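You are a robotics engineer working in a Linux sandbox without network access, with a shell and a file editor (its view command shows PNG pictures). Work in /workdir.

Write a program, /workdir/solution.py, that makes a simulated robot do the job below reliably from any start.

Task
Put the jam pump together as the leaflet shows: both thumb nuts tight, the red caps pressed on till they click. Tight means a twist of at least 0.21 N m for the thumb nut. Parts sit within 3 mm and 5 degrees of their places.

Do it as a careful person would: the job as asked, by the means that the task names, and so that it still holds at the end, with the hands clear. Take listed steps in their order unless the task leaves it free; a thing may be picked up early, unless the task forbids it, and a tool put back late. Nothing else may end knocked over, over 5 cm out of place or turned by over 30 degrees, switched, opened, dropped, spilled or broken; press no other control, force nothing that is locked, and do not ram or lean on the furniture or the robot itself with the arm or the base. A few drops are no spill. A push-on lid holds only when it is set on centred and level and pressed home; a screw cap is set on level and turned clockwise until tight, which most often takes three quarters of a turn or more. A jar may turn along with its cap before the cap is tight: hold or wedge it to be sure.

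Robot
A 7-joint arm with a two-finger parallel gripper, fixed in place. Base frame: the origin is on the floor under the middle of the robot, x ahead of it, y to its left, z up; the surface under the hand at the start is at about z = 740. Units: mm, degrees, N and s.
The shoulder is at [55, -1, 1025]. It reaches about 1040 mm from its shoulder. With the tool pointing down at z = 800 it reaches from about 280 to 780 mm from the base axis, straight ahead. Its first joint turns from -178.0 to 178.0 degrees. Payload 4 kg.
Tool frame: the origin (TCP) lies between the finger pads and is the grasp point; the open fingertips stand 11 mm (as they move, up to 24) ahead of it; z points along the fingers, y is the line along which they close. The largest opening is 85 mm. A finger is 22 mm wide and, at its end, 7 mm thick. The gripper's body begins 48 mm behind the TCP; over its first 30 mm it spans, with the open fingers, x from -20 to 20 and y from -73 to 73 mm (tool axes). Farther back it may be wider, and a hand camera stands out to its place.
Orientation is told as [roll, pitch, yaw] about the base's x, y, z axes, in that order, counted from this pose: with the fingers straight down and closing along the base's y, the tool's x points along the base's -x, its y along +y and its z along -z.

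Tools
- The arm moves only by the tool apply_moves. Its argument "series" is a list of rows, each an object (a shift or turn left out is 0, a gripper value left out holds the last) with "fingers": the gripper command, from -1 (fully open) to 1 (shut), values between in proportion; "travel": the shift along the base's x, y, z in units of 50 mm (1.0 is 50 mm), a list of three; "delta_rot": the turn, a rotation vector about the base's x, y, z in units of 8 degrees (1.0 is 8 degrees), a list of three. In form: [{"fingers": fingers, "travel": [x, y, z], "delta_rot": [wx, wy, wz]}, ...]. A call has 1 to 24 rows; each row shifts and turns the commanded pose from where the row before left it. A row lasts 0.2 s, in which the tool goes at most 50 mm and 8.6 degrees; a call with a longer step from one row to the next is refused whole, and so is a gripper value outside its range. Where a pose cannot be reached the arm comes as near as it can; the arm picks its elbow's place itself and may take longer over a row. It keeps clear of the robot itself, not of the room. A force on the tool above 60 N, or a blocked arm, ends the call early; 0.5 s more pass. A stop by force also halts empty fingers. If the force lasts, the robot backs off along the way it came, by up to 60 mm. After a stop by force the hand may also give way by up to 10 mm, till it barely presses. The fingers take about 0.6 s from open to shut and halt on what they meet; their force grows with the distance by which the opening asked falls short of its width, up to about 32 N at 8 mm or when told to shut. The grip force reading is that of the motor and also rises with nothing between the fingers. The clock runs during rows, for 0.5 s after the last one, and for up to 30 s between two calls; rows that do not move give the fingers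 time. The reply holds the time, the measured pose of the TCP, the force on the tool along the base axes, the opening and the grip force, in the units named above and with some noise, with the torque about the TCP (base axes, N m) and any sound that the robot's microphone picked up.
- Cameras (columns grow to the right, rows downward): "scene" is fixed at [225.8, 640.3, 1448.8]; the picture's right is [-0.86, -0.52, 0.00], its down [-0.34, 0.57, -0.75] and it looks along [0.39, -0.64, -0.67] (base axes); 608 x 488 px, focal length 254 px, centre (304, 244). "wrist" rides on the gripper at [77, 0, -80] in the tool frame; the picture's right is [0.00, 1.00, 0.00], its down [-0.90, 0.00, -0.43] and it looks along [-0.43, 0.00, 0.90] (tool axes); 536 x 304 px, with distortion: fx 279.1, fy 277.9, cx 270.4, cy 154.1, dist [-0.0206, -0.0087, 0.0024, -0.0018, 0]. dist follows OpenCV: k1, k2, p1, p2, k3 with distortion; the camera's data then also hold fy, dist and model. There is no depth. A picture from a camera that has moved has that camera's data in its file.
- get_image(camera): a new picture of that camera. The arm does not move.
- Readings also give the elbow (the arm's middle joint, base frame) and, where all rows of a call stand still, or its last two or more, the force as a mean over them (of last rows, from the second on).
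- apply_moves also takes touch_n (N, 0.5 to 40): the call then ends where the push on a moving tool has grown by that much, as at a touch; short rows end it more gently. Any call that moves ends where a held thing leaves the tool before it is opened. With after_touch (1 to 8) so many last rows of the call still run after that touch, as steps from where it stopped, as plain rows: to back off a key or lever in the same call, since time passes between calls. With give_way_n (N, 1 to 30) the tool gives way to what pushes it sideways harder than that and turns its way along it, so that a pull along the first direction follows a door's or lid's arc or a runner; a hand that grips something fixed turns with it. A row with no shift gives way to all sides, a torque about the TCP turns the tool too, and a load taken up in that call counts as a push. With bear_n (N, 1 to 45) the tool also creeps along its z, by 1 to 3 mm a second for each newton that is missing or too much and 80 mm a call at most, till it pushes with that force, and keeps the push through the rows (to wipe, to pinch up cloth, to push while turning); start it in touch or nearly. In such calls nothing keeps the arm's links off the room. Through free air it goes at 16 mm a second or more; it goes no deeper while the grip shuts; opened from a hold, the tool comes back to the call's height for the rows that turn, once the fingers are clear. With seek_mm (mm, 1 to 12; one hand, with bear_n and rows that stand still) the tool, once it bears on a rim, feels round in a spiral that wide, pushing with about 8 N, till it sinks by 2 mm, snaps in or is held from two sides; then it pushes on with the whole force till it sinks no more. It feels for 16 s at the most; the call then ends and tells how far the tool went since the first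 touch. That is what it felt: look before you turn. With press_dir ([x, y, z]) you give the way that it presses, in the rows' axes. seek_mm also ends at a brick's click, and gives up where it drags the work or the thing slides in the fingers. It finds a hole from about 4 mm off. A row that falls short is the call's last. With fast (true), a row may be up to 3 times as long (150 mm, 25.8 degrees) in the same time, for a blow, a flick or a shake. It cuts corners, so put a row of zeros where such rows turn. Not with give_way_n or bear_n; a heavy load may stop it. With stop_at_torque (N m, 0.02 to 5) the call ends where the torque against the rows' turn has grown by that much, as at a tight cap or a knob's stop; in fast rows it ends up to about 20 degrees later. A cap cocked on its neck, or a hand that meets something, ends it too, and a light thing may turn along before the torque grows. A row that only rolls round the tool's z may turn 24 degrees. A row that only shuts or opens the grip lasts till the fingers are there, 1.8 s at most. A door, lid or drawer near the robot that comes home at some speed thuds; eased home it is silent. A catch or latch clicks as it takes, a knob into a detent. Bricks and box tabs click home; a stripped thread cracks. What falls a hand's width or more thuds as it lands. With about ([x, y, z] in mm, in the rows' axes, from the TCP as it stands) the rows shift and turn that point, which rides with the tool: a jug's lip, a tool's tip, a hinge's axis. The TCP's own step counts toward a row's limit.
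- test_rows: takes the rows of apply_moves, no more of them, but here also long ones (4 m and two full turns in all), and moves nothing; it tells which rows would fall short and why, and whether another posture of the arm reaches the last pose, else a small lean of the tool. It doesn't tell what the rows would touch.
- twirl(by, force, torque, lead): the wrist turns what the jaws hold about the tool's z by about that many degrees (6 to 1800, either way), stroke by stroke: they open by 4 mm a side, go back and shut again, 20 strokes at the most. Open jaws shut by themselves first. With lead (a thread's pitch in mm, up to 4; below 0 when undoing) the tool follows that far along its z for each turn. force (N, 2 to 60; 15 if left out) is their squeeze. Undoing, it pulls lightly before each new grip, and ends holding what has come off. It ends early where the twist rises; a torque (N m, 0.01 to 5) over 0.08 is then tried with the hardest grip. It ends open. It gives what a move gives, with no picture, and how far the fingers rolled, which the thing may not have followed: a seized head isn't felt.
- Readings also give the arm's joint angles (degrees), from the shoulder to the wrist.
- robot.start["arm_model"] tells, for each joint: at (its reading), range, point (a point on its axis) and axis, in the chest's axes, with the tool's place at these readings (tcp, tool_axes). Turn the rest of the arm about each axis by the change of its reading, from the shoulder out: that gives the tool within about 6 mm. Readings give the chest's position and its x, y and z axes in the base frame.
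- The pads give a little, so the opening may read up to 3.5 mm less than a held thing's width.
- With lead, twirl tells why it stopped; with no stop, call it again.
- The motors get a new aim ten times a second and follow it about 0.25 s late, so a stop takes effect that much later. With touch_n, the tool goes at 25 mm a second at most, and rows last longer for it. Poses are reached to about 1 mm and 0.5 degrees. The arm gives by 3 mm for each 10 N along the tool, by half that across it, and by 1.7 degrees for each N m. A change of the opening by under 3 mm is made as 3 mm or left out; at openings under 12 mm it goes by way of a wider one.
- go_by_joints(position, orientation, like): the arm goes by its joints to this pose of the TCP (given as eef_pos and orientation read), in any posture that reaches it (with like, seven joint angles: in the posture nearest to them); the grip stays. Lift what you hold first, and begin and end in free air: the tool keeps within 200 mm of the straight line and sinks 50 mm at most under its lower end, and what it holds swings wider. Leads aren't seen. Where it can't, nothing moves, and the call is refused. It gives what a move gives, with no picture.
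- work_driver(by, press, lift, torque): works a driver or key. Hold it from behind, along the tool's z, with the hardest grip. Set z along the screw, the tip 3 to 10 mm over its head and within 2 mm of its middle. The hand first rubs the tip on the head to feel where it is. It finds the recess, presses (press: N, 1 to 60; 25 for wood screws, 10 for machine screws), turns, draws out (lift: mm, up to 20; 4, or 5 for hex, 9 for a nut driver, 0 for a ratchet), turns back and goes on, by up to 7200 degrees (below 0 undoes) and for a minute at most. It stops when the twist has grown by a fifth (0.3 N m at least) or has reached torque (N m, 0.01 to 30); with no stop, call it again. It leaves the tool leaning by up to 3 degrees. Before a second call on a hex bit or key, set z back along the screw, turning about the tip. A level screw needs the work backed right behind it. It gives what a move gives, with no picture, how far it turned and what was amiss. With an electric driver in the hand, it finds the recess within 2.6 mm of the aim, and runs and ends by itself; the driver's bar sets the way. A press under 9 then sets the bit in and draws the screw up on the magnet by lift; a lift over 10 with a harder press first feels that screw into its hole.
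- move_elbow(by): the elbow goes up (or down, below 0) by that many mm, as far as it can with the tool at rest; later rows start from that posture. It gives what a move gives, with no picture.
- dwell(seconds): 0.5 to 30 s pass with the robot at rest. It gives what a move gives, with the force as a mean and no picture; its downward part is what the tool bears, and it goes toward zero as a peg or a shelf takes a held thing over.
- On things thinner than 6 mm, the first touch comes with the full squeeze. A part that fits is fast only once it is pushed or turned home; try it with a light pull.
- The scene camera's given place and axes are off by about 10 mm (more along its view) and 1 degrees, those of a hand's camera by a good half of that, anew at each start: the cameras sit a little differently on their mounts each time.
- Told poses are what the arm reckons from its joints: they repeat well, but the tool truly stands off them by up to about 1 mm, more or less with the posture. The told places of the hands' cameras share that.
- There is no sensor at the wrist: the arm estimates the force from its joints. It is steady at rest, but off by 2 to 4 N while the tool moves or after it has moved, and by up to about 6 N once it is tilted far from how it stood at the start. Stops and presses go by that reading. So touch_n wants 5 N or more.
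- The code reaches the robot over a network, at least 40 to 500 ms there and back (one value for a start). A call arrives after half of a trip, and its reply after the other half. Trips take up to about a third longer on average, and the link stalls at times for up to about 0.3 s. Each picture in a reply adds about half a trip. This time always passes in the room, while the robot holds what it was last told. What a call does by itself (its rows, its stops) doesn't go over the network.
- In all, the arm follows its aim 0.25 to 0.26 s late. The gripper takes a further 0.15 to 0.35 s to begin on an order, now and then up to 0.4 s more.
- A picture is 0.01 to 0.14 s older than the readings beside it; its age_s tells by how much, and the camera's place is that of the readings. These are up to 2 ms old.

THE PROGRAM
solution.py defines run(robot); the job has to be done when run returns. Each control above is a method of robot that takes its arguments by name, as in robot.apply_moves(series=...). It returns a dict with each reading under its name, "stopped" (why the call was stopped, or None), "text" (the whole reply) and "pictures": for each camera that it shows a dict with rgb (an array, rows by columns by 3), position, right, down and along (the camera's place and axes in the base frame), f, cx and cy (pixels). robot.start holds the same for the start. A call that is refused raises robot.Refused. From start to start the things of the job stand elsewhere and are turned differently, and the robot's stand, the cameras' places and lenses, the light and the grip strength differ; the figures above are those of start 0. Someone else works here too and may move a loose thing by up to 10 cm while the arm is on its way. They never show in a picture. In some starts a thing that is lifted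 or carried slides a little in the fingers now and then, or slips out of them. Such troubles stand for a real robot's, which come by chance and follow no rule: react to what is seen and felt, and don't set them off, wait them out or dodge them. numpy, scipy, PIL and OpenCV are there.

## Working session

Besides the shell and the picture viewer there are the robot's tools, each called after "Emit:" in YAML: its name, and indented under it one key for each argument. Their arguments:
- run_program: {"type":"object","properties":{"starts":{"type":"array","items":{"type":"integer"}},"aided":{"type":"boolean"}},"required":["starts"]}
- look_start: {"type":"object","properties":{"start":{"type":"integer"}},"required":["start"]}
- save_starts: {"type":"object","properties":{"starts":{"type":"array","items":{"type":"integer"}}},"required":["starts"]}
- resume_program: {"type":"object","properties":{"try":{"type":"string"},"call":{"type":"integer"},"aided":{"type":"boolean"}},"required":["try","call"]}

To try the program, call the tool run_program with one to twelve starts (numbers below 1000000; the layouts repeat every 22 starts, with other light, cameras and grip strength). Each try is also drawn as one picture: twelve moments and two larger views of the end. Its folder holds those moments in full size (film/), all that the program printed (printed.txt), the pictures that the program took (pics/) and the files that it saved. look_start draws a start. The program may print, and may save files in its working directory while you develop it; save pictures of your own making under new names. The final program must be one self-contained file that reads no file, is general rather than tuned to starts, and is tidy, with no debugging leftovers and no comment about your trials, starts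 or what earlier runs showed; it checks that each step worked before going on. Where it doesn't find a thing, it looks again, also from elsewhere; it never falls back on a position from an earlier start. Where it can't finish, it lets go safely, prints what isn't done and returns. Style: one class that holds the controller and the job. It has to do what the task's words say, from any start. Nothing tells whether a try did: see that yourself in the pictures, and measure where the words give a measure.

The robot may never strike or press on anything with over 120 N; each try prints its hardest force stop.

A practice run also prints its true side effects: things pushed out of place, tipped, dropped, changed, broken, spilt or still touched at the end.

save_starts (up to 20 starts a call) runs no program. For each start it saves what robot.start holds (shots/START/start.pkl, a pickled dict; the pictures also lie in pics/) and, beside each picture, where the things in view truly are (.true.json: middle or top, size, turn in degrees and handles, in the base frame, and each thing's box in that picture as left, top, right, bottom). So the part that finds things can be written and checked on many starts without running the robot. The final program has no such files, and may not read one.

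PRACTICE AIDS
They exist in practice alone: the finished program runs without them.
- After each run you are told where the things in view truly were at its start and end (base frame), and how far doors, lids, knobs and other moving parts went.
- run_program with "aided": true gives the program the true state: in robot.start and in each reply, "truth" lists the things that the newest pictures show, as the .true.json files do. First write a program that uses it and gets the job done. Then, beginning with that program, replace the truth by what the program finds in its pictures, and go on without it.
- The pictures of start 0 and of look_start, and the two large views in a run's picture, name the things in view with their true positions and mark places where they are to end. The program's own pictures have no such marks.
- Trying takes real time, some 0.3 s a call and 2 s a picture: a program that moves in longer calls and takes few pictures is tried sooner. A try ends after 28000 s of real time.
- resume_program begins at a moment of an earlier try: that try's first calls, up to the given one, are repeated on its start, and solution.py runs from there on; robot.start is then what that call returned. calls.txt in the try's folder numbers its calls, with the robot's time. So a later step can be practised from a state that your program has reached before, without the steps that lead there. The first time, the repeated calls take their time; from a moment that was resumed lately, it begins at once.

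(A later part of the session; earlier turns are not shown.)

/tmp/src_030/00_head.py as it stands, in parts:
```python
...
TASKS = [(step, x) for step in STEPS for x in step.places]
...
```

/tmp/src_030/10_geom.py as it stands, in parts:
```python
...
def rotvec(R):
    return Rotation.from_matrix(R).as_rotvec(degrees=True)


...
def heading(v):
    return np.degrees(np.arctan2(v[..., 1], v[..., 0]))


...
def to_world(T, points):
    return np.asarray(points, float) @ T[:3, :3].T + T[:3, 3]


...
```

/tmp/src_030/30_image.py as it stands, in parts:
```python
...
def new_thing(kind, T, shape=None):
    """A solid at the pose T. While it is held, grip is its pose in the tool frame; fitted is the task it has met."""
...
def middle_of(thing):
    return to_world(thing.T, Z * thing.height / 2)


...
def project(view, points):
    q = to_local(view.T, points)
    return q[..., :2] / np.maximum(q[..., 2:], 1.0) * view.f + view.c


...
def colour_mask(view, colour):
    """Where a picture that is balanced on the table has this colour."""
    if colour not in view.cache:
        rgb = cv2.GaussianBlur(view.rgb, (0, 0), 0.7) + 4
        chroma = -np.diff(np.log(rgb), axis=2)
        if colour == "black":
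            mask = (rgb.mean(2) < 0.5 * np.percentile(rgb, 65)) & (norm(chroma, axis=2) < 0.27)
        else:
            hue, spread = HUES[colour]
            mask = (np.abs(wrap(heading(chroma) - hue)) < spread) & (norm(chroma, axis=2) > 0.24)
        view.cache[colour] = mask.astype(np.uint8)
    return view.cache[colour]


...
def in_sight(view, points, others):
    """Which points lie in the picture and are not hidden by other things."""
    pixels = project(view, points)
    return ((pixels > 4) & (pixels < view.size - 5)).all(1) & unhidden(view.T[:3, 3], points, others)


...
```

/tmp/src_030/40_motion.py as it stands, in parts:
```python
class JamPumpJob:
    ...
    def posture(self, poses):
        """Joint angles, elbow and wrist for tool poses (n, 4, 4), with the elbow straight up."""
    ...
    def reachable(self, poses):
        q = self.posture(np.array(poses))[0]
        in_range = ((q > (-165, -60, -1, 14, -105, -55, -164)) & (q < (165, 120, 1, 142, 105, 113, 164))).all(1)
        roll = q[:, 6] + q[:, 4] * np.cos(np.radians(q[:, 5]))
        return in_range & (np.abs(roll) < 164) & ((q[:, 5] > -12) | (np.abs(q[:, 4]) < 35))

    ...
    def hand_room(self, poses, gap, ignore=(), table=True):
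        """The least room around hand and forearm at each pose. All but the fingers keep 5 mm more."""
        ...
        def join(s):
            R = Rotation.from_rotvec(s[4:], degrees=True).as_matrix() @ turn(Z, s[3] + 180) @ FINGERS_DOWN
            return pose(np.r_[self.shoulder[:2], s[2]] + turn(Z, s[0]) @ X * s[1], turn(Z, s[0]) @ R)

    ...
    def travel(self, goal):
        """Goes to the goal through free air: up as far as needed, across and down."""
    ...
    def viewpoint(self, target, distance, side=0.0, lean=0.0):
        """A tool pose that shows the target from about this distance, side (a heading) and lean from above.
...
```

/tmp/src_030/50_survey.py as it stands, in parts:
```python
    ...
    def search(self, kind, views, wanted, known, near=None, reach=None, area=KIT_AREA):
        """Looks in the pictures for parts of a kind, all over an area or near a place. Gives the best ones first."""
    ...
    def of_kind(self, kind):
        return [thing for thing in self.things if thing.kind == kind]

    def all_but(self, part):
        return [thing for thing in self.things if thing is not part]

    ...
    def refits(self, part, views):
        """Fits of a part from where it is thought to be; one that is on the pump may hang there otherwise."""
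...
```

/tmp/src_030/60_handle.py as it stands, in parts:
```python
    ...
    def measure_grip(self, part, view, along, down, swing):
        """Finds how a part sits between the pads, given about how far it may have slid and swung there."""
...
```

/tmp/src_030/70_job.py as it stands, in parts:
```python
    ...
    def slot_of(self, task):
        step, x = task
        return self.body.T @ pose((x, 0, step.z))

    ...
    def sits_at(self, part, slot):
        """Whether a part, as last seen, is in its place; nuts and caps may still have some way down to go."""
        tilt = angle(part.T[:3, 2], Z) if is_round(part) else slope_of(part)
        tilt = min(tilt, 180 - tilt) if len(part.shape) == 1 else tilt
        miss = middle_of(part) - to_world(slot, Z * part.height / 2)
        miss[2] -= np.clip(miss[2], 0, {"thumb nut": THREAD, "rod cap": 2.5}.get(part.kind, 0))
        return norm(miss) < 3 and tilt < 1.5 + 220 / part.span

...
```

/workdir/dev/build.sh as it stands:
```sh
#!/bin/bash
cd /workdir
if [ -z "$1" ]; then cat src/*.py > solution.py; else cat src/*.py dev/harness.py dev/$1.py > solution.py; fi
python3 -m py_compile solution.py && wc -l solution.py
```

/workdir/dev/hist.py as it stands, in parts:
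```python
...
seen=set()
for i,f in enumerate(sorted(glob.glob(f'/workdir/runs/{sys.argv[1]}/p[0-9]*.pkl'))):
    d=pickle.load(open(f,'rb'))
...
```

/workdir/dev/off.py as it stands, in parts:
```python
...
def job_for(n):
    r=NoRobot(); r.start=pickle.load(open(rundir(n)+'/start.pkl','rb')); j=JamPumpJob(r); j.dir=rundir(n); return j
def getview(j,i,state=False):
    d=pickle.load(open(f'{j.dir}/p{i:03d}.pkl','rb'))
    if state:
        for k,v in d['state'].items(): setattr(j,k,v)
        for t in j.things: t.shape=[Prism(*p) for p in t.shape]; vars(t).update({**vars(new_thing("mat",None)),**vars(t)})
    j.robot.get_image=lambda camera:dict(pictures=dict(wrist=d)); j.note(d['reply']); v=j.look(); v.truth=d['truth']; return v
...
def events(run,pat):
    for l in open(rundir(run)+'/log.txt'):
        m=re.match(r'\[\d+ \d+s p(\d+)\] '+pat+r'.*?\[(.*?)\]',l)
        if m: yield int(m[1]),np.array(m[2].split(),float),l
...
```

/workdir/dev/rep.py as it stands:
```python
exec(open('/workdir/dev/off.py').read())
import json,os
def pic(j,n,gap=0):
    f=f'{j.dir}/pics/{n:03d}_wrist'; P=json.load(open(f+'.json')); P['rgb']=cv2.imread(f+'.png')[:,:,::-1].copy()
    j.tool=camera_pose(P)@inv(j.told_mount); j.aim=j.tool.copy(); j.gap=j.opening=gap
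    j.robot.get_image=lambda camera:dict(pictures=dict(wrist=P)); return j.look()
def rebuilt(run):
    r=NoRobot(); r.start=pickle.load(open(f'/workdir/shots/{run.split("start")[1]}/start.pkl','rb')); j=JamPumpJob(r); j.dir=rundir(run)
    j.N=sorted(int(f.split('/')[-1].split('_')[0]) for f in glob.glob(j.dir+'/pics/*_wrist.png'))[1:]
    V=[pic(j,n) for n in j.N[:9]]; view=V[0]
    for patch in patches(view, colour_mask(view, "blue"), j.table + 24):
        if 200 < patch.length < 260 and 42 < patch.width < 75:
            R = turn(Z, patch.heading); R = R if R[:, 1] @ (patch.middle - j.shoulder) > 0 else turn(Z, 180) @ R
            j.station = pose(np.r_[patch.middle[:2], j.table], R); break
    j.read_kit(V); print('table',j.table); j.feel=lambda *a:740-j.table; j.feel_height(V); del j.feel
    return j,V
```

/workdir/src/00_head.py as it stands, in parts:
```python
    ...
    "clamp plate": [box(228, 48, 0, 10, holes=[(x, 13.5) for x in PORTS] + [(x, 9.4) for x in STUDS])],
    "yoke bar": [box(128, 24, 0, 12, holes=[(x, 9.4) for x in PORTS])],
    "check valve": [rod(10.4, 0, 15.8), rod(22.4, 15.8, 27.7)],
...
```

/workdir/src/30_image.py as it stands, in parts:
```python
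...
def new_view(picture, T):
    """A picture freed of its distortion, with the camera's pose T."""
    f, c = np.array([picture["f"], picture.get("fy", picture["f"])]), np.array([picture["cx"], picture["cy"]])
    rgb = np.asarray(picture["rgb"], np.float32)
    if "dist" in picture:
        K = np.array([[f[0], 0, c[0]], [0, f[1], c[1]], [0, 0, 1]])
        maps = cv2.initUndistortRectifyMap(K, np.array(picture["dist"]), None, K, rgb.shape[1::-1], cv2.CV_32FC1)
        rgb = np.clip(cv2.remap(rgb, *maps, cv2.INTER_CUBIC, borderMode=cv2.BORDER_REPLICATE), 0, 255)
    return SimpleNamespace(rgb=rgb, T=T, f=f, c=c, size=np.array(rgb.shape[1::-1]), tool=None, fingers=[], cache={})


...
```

View /tmp/a.png

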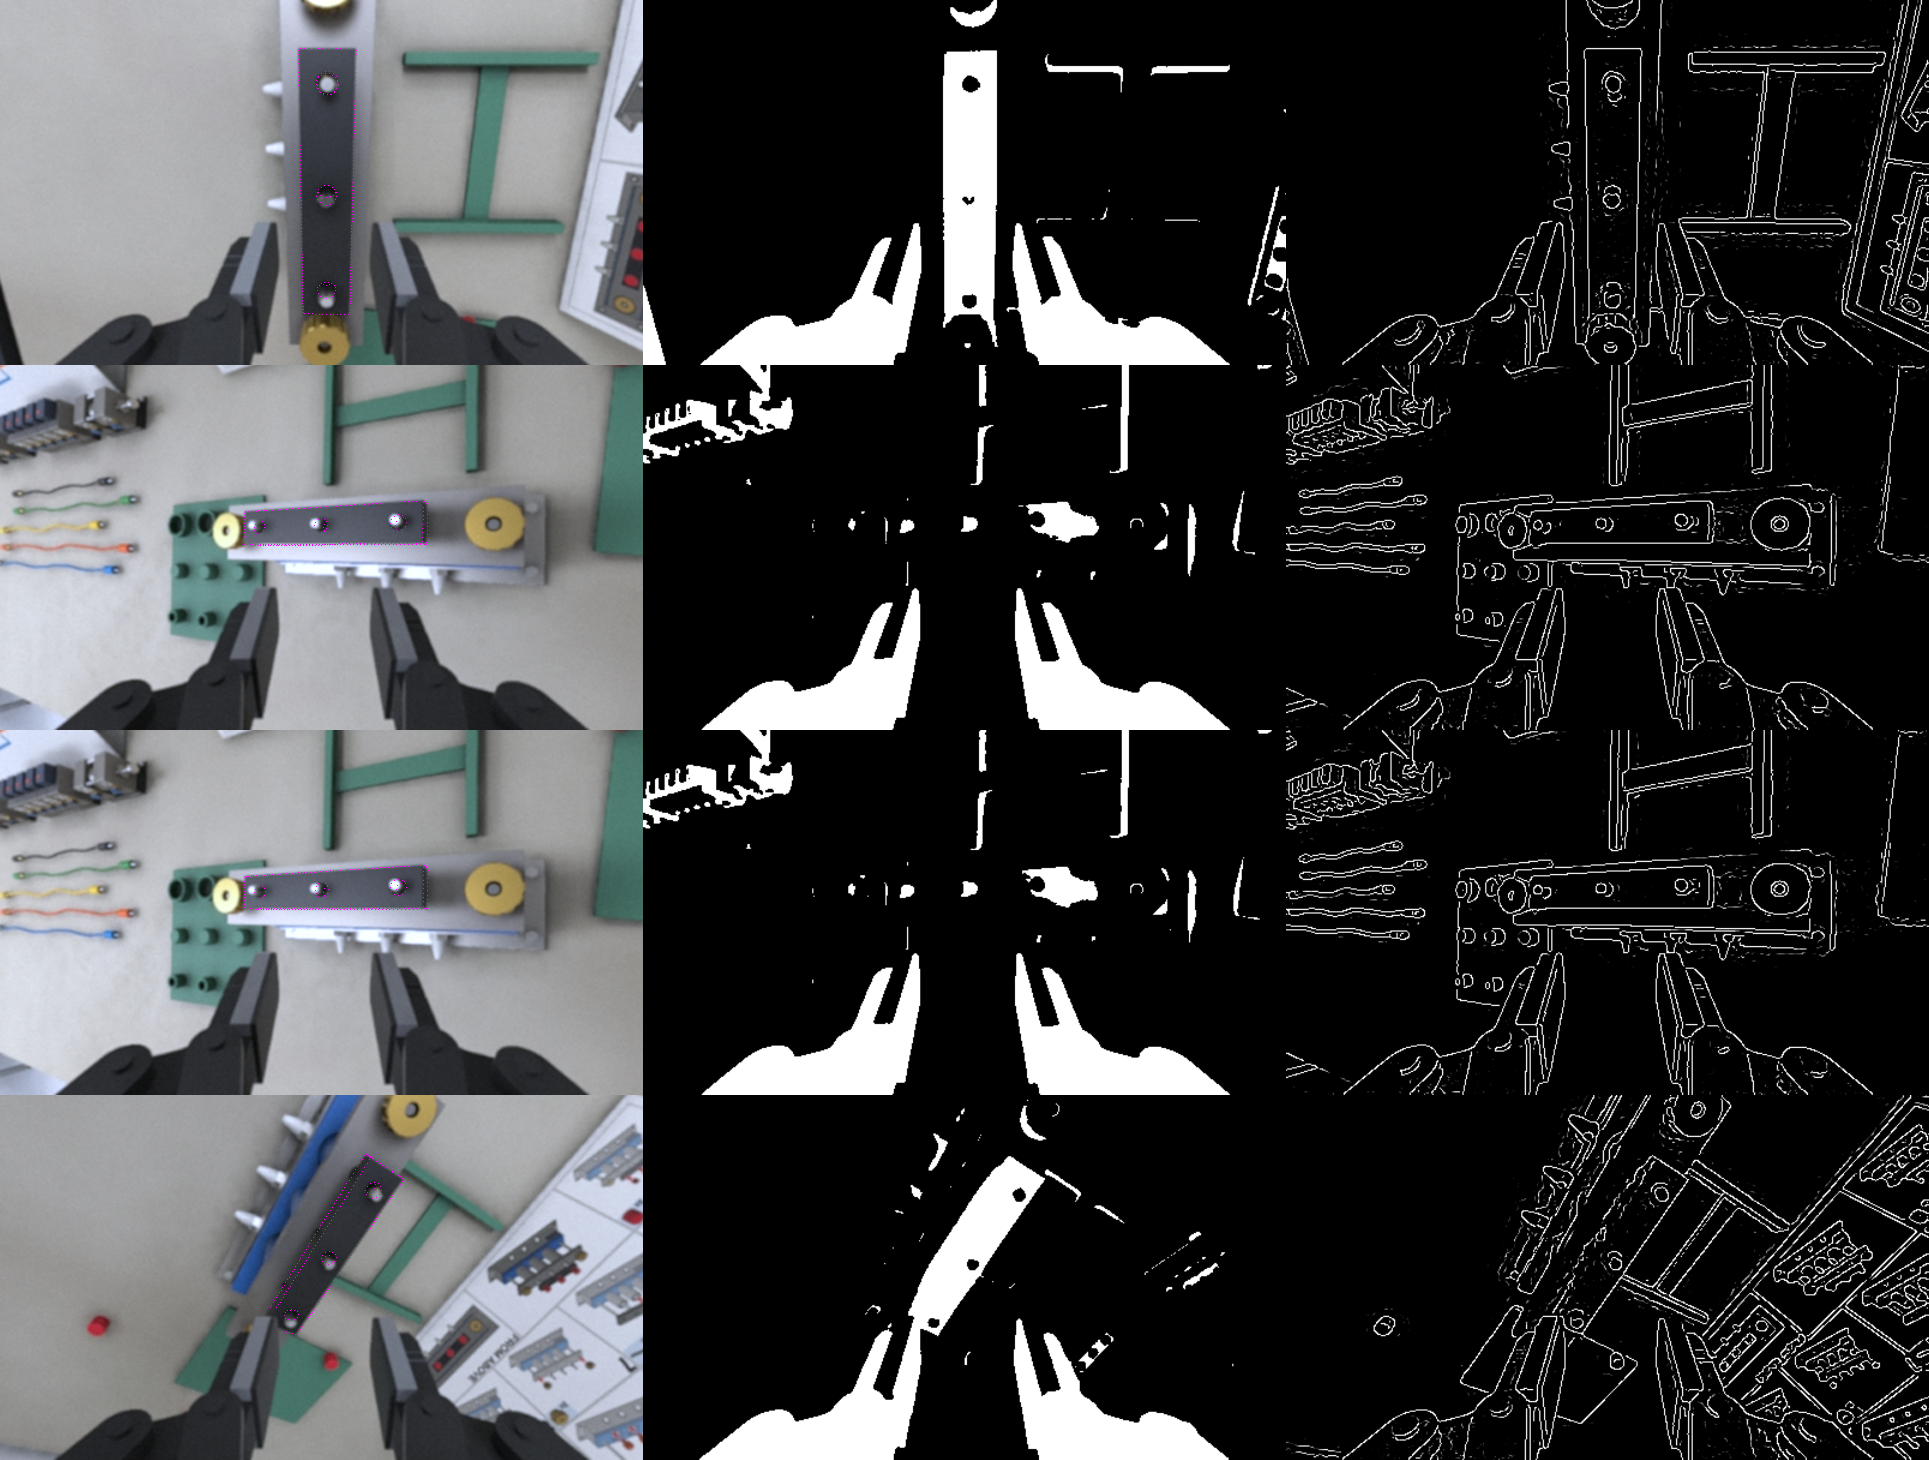

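```bash
cd /workdir; cat > /tmp/t14.py <<'EOF'
exec(open('/workdir/dev/rep.py').read())
j,V=rebuilt('031_start189')
j.things=[t for t in j.things if t.kind!='seat plate']
for task in TASKS[:13]:
    t=new_thing(task[0].kind,j.slot_of(task)); t.fitted=task; j.things.append(t)
for n in (661,663,665,667,669,671): pic(j,n); print(n,j.tool[:3,3],j.posture(j.tool[None])[0][0])
j.setbacks=2
inward=heading(j.shoulder-j.body.T[:3,3])
def fol(path,*a,**k):
    for T in path: print('   ',T[:3,3],j.posture(T[None])[0][0],j.reachable([T])[0],j.hand_room([T],0))
    return True
j.follow=fol
g=j.tool.copy(); pic(j,669); j.travel(g); print()
pic(j,671)
j.travel(j.viewpoint(to_world(j.station,(240,-270,20)),270,inward+480,12))
print(j.robot.start['arm_model']['range'])
EOF
python3 /tmp/t14.py &
cat > /tmp/t15.py <<'EOF'
exec(open('/workdir/dev/rep.py').read())
R=[]
for r in sorted(os.path.basename(r) for r in glob.glob('/workdir/runs/02[2356]_start*')):
    j=job_for(r); n=len(glob.glob(j.dir+'/p[0-9]*.pkl'))
    for i in [*range(9),*range(n-26,n-16)]:
        try:
            if i==0: getview(j,16,True)
            v=getview(j,i,i>8)
        except Exception as e: continue
        for y in j.of_kind('yoke bar'):
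            P=to_world(y.T,[(25,0,12),(-25,0,12)])
            if j.gap>15 and j.gap<26 or not in_sight(v,P,v.fingers+j.all_but(y)).all(): continue
            g=cv2.GaussianBlur(v.rgb,(0,0),0.7).mean(2)+4; px=project(v,P).astype(int)
            c=cv2.morphologyEx(g,cv2.MORPH_CLOSE,np.ones((61,61)))
            val=g[px[:,1],px[:,0]].max(); p=np.percentile(g,65)
            R.append((val/p,val/max(p,c[px[:,1],px[:,0]].min()),r,i))
a=np.array([x[:2] for x in R]); print(len(a),np.percentile(a,(50,80,90,95,97,99),axis=0).T)
print([(round(x[0],2),round(x[1],2),x[2][9:],x[3]) for x in sorted(R)[::-1][:25]].__repr__().replace('np.float32',''))
EOF
python3 /tmp/t15.py; wait; grep -h -i "check.*yoke\|yoke.*check" runs/02[2356]_*/log.txt | head -3
```

```text
258 [[0.36 0.46 0.56 0.62 0.65 0.72]
 [0.35 0.46 0.55 0.61 0.63 0.72]]
[((1.05), (0.98), '155', 118), ((0.99), (0.99), '155', 112), ((0.78), (0.78), '155', 119), ((0.68), (0.56), '143', 115), ((0.67), (0.67), '143', 112), ((0.67), (0.67), '127', 110), ((0.66), (0.66), '105', 109), ((0.66), (0.66), '104', 114), ((0.65), (0.62), '119', 115), ((0.63), (0.61), '137', 113), ((0.63), (0.63), '127', 113), ((0.63), (0.63), '117', 116), ((0.62), (0.59), '121', 110), ((0.62), (0.61), '100', 110), ((0.61), (0.61), '104', 117), ((0.61), (0.61), '134', 115), ((0.61), (0.5), '101', 118), ((0.6), (0.58), '105', 112), ((0.6), (0.6), '112', 125), ((0.6), (0.6), '141', 113), ((0.6), (0.59), '115', 118), ((0.59), (0.59), '117', 119), ((0.59), (0.59), '139', 123), ((0.59), (0.45), '123', 114), ((0.57), (0.56), '139', 126)]
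table 739.8772434067454
661 [500.5  198.84 989.14] [ 34.36  11.28   0.   114.76  32.75  30.23   5.88]
663 [524.32 157.96 993.16] [ 12.19  12.27   0.   110.17 -19.39  33.33 -32.93]
665 [320.27 500.24 924.23] [ 61.31  25.89   0.   104.42  -5.73  22.85  35.52]
667 [352.11 339.95 930.05] [ 40.56  15.36   0.   118.31 -27.19  28.93  24.11]
669 [340.93 233.28 936.03] [ 39.73   9.11   0.   120.33   0.01  40.21  20.8 ]
671 [302.72   4.7  931.47] [-21.19  -6.04  -0.   140.31 -27.25  40.55 117.25]
    [348.25 189.14 935.27] [ 30.97   6.37   0.   124.1   -4.13  38.7   35.12] True [60.]
    [349.42 146.45 934.51] [ 21.81   3.68   0.   127.71  -8.67  37.69  50.23] True [60.]
    [344.89 105.99 933.75] [ 12.15   1.06   0.   131.15 -13.49  37.27  66.11] True [60.]
    [335.17  68.48 932.99] [  1.87  -1.47   0.   134.42 -18.4   37.54  82.67] True [60.]
    [320.89  34.54 932.23] [ -9.19  -3.85  -0.   137.48 -23.1   38.62  99.77] True [60.]
    [302.72   4.7  931.47] [-21.19  -6.04  -0.   140.31 -27.25  40.55 117.25] True [60.]
    [302.72   4.7  931.47] [-21.19  -6.04  -0.   140.31 -27.25  40.55 117.25] True [60.]

    [313.06 -11.39 931.39] [-24.21  -3.04  -0.   137.54 -26.69  42.21 112.75] True [60.]
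    [322.29 -28.8  931.31] [-27.35  -0.14  -0.   134.68 -26.16  44.08 108.33] True [60.]
    [330.29 -47.43 931.24] [-30.58   2.68  -0.   131.74 -25.67  46.13 103.98] True [60.]
    [336.93 -67.21 931.16] [-33.87   5.44  -0.   128.73 -25.21  48.34  99.69] True [60.]
    [342.11 -88.02 931.08] [-37.21   8.15  -0.   125.65 -24.8   50.68  95.45] True [60.]
    [ 345.71 -109.77  931.  ] [-40.58  10.81  -0.   122.5  -24.44  53.14  91.25] True [60.]
    [ 347.64 -132.33  930.93] [-43.99  13.45  -0.   119.27 -24.13  55.7   87.08] True [60.]
    [ 347.64 -132.33  930.93] [-43.99  13.45  -0.   119.27 -24.13  55.7   87.08] True [60.]
[[-175.0, 175.0], [-126.0, 126.0], [-175.0, 175.0], [2.0, 145.0], [-175.0, 175.0], [-117.0, 117.0], [-175.0, 175.0]]
[516 932s p112] CHECK yoke ba [525.69 100.93 896.56] ax0.0 h-89.7 q0.23L [-0.21  0.52  0.  ] 
[551 1014s p119] CHECK yoke ba [525.55 151.04 895.66] ax0.0 h-89.7 q0.15L [-0.96  0.3   0.  ] 
[561 1197s p117] CHECK yoke ba [ 149.4  -524.88  894.86] ax0.0 h-180.0 q0.33L [0.28 0.53 0.  ] 
```

```bash
cd /workdir; grep -c go_by_joints runs/0{22,23,25,26,28,29,31}_*/calls.txt | grep -v ':1$'; python3 - <<'EOF'
import glob,re,collections,numpy as np
Q=collections.defaultdict(list)
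for f in glob.glob('/workdir/runs/02[2356]_*/log.txt'):
    for l in open(f):
        m=re.search(r'(CHECK|INSPECT|inspect)\w* .*?([a-z ]{6,7}) \[.*? q(-?[\d.]+)',l)
        if m: Q[m[1],m[2]].append(float(m[3]))
for k,v in sorted(Q.items()): print(k,len(v),sorted(v)[:12],np.median(v))
EOF
cat > /tmp/t16.py <<'EOF'
import os; os.environ['OMP_NUM_THREADS']=os.environ['OPENBLAS_NUM_THREADS']='1'
exec(open('/workdir/dev/rep.py').read())
cv2.setNumThreads(1)
def setmask(v,th):
    rgb = cv2.GaussianBlur(v.rgb, (0, 0), 0.7) + 4; chroma = -np.diff(np.log(rgb), axis=2)
    v.cache['black']=((rgb.mean(2) < th * np.percentile(rgb, 65)) & (norm(chroma, axis=2) < 0.27)).astype(np.uint8)
for r in sorted(os.path.basename(r) for r in glob.glob('/workdir/runs/02[23]_start*'))[int(sys.argv[1])::2]:
    j=job_for(r); out=[]
    for pat in ('CHECK yoke','CHECK clamp'):
        E=list(events(r,pat))
        if not E: continue
        p=E[-1][0]; W=[getview(j,p-2,True),getview(j,p-1)]
        j.things=[t for t in j.things if t.kind!='yoke bar']; slot=j.slot_of(TASKS[13])
        for th in (0.5,0.72):
            for v in W: setmask(v,th)
            b=max(j.refits(new_thing('yoke bar',slot),W),key=lambda x:x.quality); out.append(f'{b.quality:.2f}{"S" if j.sits_at(b,slot) else "-"}')
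    getview(j,16,True); V=[getview(j,i) for i in range(9)]; y=j.of_kind('yoke bar')[0]
    known=[t for t in j.things if t.kind not in ('yoke bar','cylinder','rod cap','thumb nut','check valve')]
    for th in (0.5,0.72):
        for v in V: setmask(v,th)
        f=j.search('yoke bar',V,1,known); out.append(' '.join(f'{x.quality:.2f}@{norm(middle_of(x)-middle_of(y)):.0f}' for x in f[:2]))
    print(r,out,flush=True)
EOF
(timeout 200 python3 /tmp/t16.py 0 > /tmp/o0 2>&1 & timeout 200 python3 /tmp/t16.py 1 > /tmp/o1 2>&1; wait); cat /tmp/o0 /tmp/o1
```

```text
runs/022_start100/calls.txt:5
runs/022_start101/calls.txt:5
runs/022_start102/calls.txt:4
runs/022_start103/calls.txt:5
runs/022_start104/calls.txt:3
runs/022_start105/calls.txt:5
runs/022_start106/calls.txt:5
runs/022_start107/calls.txt:5
runs/022_start108/calls.txt:3
runs/022_start109/calls.txt:5
runs/022_start110/calls.txt:3
runs/022_start111/calls.txt:5
runs/023_start112/calls.txt:5
runs/023_start114/calls.txt:4
runs/023_start115/calls.txt:5
runs/023_start116/calls.txt:2
runs/023_start117/calls.txt:5
runs/023_start118/calls.txt:3
runs/023_start119/calls.txt:5
runs/023_start120/calls.txt:5
runs/023_start121/calls.txt:4
runs/023_start132/calls.txt:5
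runs/023_start133/calls.txt:4
runs/025_start122/calls.txt:5
runs/025_start123/calls.txt:5
runs/025_start124/calls.txt:4
runs/025_start125/calls.txt:5
runs/025_start126/calls.txt:4
runs/025_start127/calls.txt:4
runs/025_start128/calls.txt:5
runs/025_start129/calls.txt:4
runs/025_start130/calls.txt:5
runs/025_start131/calls.txt:4
runs/025_start135/calls.txt:4
runs/025_start142/calls.txt:4
runs/026_start134/calls.txt:4
runs/026_start136/calls.txt:3
runs/026_start137/calls.txt:5
runs/026_start138/calls.txt:6
runs/026_start139/calls.txt:5
runs/026_start140/calls.txt:4
runs/026_start141/calls.txt:4
runs/026_start143/calls.txt:4
runs/026_start150/calls.txt:5
runs/026_start151/calls.txt:5
runs/026_start154/calls.txt:4
runs/026_start155/calls.txt:5
runs/028_start156/calls.txt:4
runs/028_start157/calls.txt:4
runs/028_start158/calls.txt:3
runs/028_start159/calls.txt:4
runs/028_start160/calls.txt:5
runs/028_start161/calls.txt:4
runs/028_start162/calls.txt:3
runs/028_start163/calls.txt:4
runs/028_start172/calls.txt:5
runs/028_start173/calls.txt:4
runs/028_start176/calls.txt:3
runs/028_start177/calls.txt:5
runs/029_start164/calls.txt:5
runs/029_start165/calls.txt:5
runs/029_start166/calls.txt:9
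runs/029_start167/calls.txt:3
runs/029_start168/calls.txt:4
runs/029_start169/calls.txt:4
runs/029_start170/calls.txt:4
runs/029_start171/calls.txt:2
runs/029_start174/calls.txt:5
runs/029_start175/calls.txt:4
runs/029_start194/calls.txt:4
runs/029_start199/calls.txt:6
runs/031_start186/calls.txt:5
runs/031_start187/calls.txt:4
runs/031_start188/calls.txt:4
runs/031_start189/calls.txt:6
runs/031_start190/calls.txt:4
runs/031_start191/calls.txt:4
runs/031_start192/calls.txt:3
runs/031_start193/calls.txt:5
runs/031_start195/calls.txt:2
runs/031_start196/calls.txt:4
runs/031_start197/calls.txt:4
runs/031_start198/calls.txt:4
('CHECK', 'check v') 142 [0.22, 0.23, 0.24, 0.24, 0.25, 0.25, 0.26, 0.26, 0.26, 0.27, 0.27, 0.27] 0.33
('CHECK', 'clamp p') 47 [0.21, 0.25, 0.26, 0.27, 0.28, 0.28, 0.29, 0.29, 0.29, 0.3, 0.3, 0.31] 0.34
('CHECK', 'cylinde') 141 [0.23, 0.24, 0.27, 0.27, 0.29, 0.3, 0.3, 0.31, 0.31, 0.31, 0.32, 0.33] 0.43
('CHECK', 'piston') 142 [-0.26, -0.09, -0.07, -0.03, -0.02, 0.0, -0.0, -0.0, 0.0, 0.01, 0.02, 0.02] 0.09
('CHECK', 'rod cap') 137 [-0.74, -0.63, -0.58, 0.19, 0.2, 0.2, 0.21, 0.21, 0.21, 0.21, 0.22, 0.22] 0.29
('CHECK', 'seat pl') 48 [0.65, 0.71, 0.74, 0.74, 0.74, 0.76, 0.77, 0.77, 0.77, 0.78, 0.78, 0.79] 0.82
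('CHECK', 'thumb n') 93 [0.24, 0.24, 0.25, 0.25, 0.25, 0.25, 0.27, 0.28, 0.28, 0.28, 0.28, 0.29] 0.43
('CHECK', 'yoke ba') 46 [0.15, 0.18, 0.19, 0.21, 0.21, 0.22, 0.23, 0.23, 0.24, 0.24, 0.25, 0.25] 0.315
('INSPECT', ' piston') 146 [-0.26, -0.26, 0.11, 0.17, 0.17, 0.19, 0.21, 0.22, 0.22, 0.22, 0.22, 0.22] 0.29
('INSPECT', 'check v') 159 [0.2, 0.23, 0.26, 0.27, 0.27, 0.27, 0.29, 0.29, 0.3, 0.3, 0.32, 0.32] 0.42
('INSPECT', 'clamp p') 54 [0.34, 0.37, 0.37, 0.38, 0.39, 0.4, 0.4, 0.42, 0.42, 0.42, 0.43, 0.45] 0.5
('INSPECT', 'cylinde') 157 [0.03, 0.24, 0.25, 0.28, 0.3, 0.3, 0.35, 0.35, 0.35, 0.35, 0.38, 0.39] 0.53
('INSPECT', 'rod cap') 151 [-0.74, 0.2, 0.35, 0.36, 0.36, 0.38, 0.4, 0.4, 0.4, 0.4, 0.4, 0.4] 0.54
('INSPECT', 'seat pl') 48 [0.74, 0.77, 0.78, 0.78, 0.78, 0.79, 0.8, 0.8, 0.82, 0.82, 0.83, 0.83] 0.88
('INSPECT', 'thumb n') 101 [0.27, 0.28, 0.29, 0.31, 0.32, 0.33, 0.33, 0.33, 0.34, 0.35, 0.36, 0.36] 0.46
('INSPECT', 'yoke ba') 62 [0.22, 0.3, 0.34, 0.38, 0.4, 0.41, 0.41, 0.41, 0.41, 0.42, 0.42, 0.42] 0.475
022_start100 ['0.23S', '0.39S', '-0.46-', '-0.32-', '0.55@0 -0.33@269', '0.55@0 -0.18@216']
022_start102 ['0.33S', '0.44S', '-0.45S', '-0.30-', '0.57@0 -0.28@387', '0.57@0 -0.21@454']
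022_start104 ['0.27S', '0.43S', '-0.44S', '-0.29S', '0.49@0 -0.32@85', '0.49@0 -0.20@314']
022_start106 ['0.30S', '0.45S', '-0.45S', '-0.26S', '0.61@0 -0.14@307', '0.61@0 -0.24@221']
022_start108 ['0.44S', '0.46S', '-0.42S', '-0.28-', '0.60@0 -0.14@694', '0.60@0 -0.18@445']
022_start110 ['-0.43S', '-0.17S', '0.42@0 -0.14@172', '0.42@0 -0.12@222']
023_start112 ['0.20S', '0.36S', '-0.46S', '-0.27S', '0.33@0 -0.14@397', '0.38@1 -0.21@454']
023_start114 ['0.38S', '0.46S', '-0.45S', '-0.30S', '0.45@0 -0.35@353', '0.43@0 -0.11@328']
023_start116 ['0.31S', '0.45S', '-0.45S', '-0.29-', '0.52@0 -0.14@902', '0.52@0 -0.09@404']
023_start118 ['0.50S', '0.50S', '-0.37-', '-0.22-', '0.47@0 -0.48@391', '0.48@0 -0.07@290']
022_start101 ['0.15S', '0.50S', '-0.43-', '-0.25-', '0.33@0 -0.13@331', '0.33@0 0.08@311']
022_start103 ['0.35S', '0.45S', '-0.47S', '-0.29-', '0.45@0 -0.46@390', '0.45@0 -0.21@261']
022_start105 ['0.26S', '0.43S', '-0.44S', '-0.13-', '0.39@0 -0.36@321', '0.39@0 -0.25@390']
022_start107 ['0.47S', '0.47S', '-0.47-', '-0.26-', '0.49@0 -0.14@903', '0.49@0 -0.14@903']
022_start109 ['0.48S', '0.54S', '-0.45S', '-0.25S', '0.47@0 -0.14@808', '0.47@0 -0.14@397']
022_start111 ['0.50S', '0.50S', '-0.47-', '-0.22-', '0.41@0 -0.14@553', '0.41@0 -0.09@304']
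```

```bash
cd /workdir; sed -i 's/mask = (rgb.mean(2) < 0.5 \* np.percentile(rgb, 65))/mask = (rgb.mean(2) < 0.72 * np.percentile(rgb, 65))/' src/30_image.py; grep -n "0.72" src/30_image.py; grep -i yoke runs/022_start101/log.txt | cut -c1-170; cat > /tmp/t17.py <<'EOF'
import os; os.environ['OMP_NUM_THREADS']=os.environ['OPENBLAS_NUM_THREADS']='1'
exec(open('/workdir/dev/rep.py').read())
cv2.setNumThreads(1)
def setmask(v,th):
    rgb = cv2.GaussianBlur(v.rgb, (0, 0), 0.7) + 4; chroma = -np.diff(np.log(rgb), axis=2)
    v.cache['black']=((rgb.mean(2) < th * np.percentile(rgb, 65)) & (norm(chroma, axis=2) < 0.27)).astype(np.uint8)
for r in sorted(os.path.basename(r) for r in glob.glob('/workdir/runs/02[2356]_start*'))[int(sys.argv[1])::2]:
    j=job_for(r); out=[]; E=list(events(r,'CHECK yoke'))
    if not E: continue
    p=E[-1][0]
    for i,args in ((p-4,(2,0,2)),(p-3,(0.5,2.5,5))):
        v=getview(j,i,True); y=j.of_kind('yoke bar')[0]; g=y.grip; T=[]
        if g is None or not 19<j.gap<26: continue
        for th in (0.5,0.72):
            setmask(v,th); y.grip=g; j.measure_grip(y,v,*args); T.append(y.T)
        D=inv(T[0])@T[1]; out.append(f'{norm(D[:3,3]):.1f}/{norm(rotvec(D[:3,:3])):.1f}')
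    print(r[9:],*out,end='; ',flush=True)
EOF
(timeout 100 python3 /tmp/t17.py 0 > /tmp/o0 2>&1 & timeout 100 python3 /tmp/t17.py 1 > /tmp/o1 2>&1; wait); cat /tmp/o0 /tmp/o1; echo; python3 /tmp/t13.py | grep yoke | cut -c1-130
```

```text
84:            mask = (rgb.mean(2) < 0.72 * np.percentile(rgb, 65)) & (norm(chroma, axis=2) < 0.27)
[23 47s p9]   search yoke ba [ 751.93 -160.38  749.11] ax3.3 h-19.6 q0.33f | yoke ba [ 722.09 -122.02  767.36] ax21.2 h-52.1 q-0.23f | yoke ba [647.74 149.65 775.66] ax90
[23 47s p9]   T yoke ba [ 751.93 -160.38  749.11] ax3.3 h-19.6 q0.33f
[528 978s p112] ATTEMPT yoke bar
[532 985s p114]   search yoke ba [ 751.45 -159.89  749.08] ax3.2 h-19.5 q0.34f
[532 985s p114] INSPECT True yoke ba [ 751.45 -159.89  749.08] ax3.2 h-19.5 q0.34f 
[532 985s p114] PLAN yoke bar 0s cost 2.6 grip [-1.04  0.   24.84] pitch 10 drop 1 span 24 q [-12.  65.  -0.  48.   2.  60.  -8.]
[551 1014s p119] CHECK yoke ba [525.55 151.04 895.66] ax0.0 h-89.7 q0.15L [-0.96  0.3   0.  ] 
100 0.0/0.0 0.0/0.0; 102 0.0/0.0 0.0/0.0; 104 0.0/0.0 0.0/0.0; 106 0.0/0.0 0.0/0.0; 108 0.0/0.0 0.0/0.0; 112 0.0/0.0 0.1/0.1; 114 0.0/0.0 0.0/0.0; 116 0.0/0.0 0.0/0.0; 118 0.0/0.0 0.0/0.0; 120 0.0/0.0 0.0/0.0; 132 0.0/0.0 0.0/0.0; 122 0.0/0.0 0.0/0.0; 124 0.0/0.0 0.0/0.0; 126 0.0/0.0 0.0/0.0; 128 0.0/0.0 0.4/0.3; 130 0.0/0.0 0.0/0.0; 135 0.0/0.0 0.0/0.0; 134 0.0/0.0 0.0/0.0; 137 0.0/0.0 0.0/0.0; 139 0.0/0.0 0.0/0.0; 141 0.0/0.0 0.0/0.0; 150 0.0/0.0 0.0/0.0; 154 0.0/0.0 0.0/0.0; 101 0.0/0.0 0.0/0.0; 103 0.0/0.0 0.0/0.0; 105 0.0/0.0 0.0/0.0; 107; 109 0.0/0.0 0.0/0.0; 111 0.0/0.0 0.0/0.0; 115 0.0/0.0 0.0/0.0; 117 0.0/0.0 0.0/0.0; 119 0.0/0.0 0.0/0.0; 121 0.0/0.0 0.0/0.0; 133 0.0/0.0 0.0/0.0; 123 0.0/0.0 0.0/0.0; 125 0.0/0.0 0.0/0.0; 127 0.0/0.0 0.0/0.0; 129 0.0/0.0 0.3/0.2; 131 0.0/0.0 0.0/0.0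; 142 0.0/0.0 0.0/0.0; 136 0.0/0.0 0.0/0.0; 138 0.0/0.0 0.0/0.0; 140 0.0/0.0 0.3/0.3; 143 0.0/0.0 0.5/0.3; 151 0.0/0.0 0.0/0.0; 
['yoke ba [525.08 151.47 896.5 ] ax3.2 h-89.8 q0.30f', 'yoke ba [524.82 151.48 896.  ] ax0.0 h-89.8 q0.39L', 'yoke ba [525.09 151.
['yoke ba [525.26 151.18 895.17] ax2.1 h-89.8 q0.31f', 'yoke ba [525.   151.24 896.  ] ax0.0 h-89.8 q0.36L', 'yoke ba [525.23 151.
```

```bash
cd /workdir; dev/build.sh; python3 -c "import solution"; diff /tmp/solution_030.py solution.py; cp -r src /tmp/src_032; cp solution.py /tmp/solution_032.py
```

```text
1851 solution.py
455c455
<             mask = (rgb.mean(2) < 0.5 * np.percentile(rgb, 65)) & (norm(chroma, axis=2) < 0.27)
---
>             mask = (rgb.mean(2) < 0.72 * np.percentile(rgb, 65)) & (norm(chroma, axis=2) < 0.27)
```

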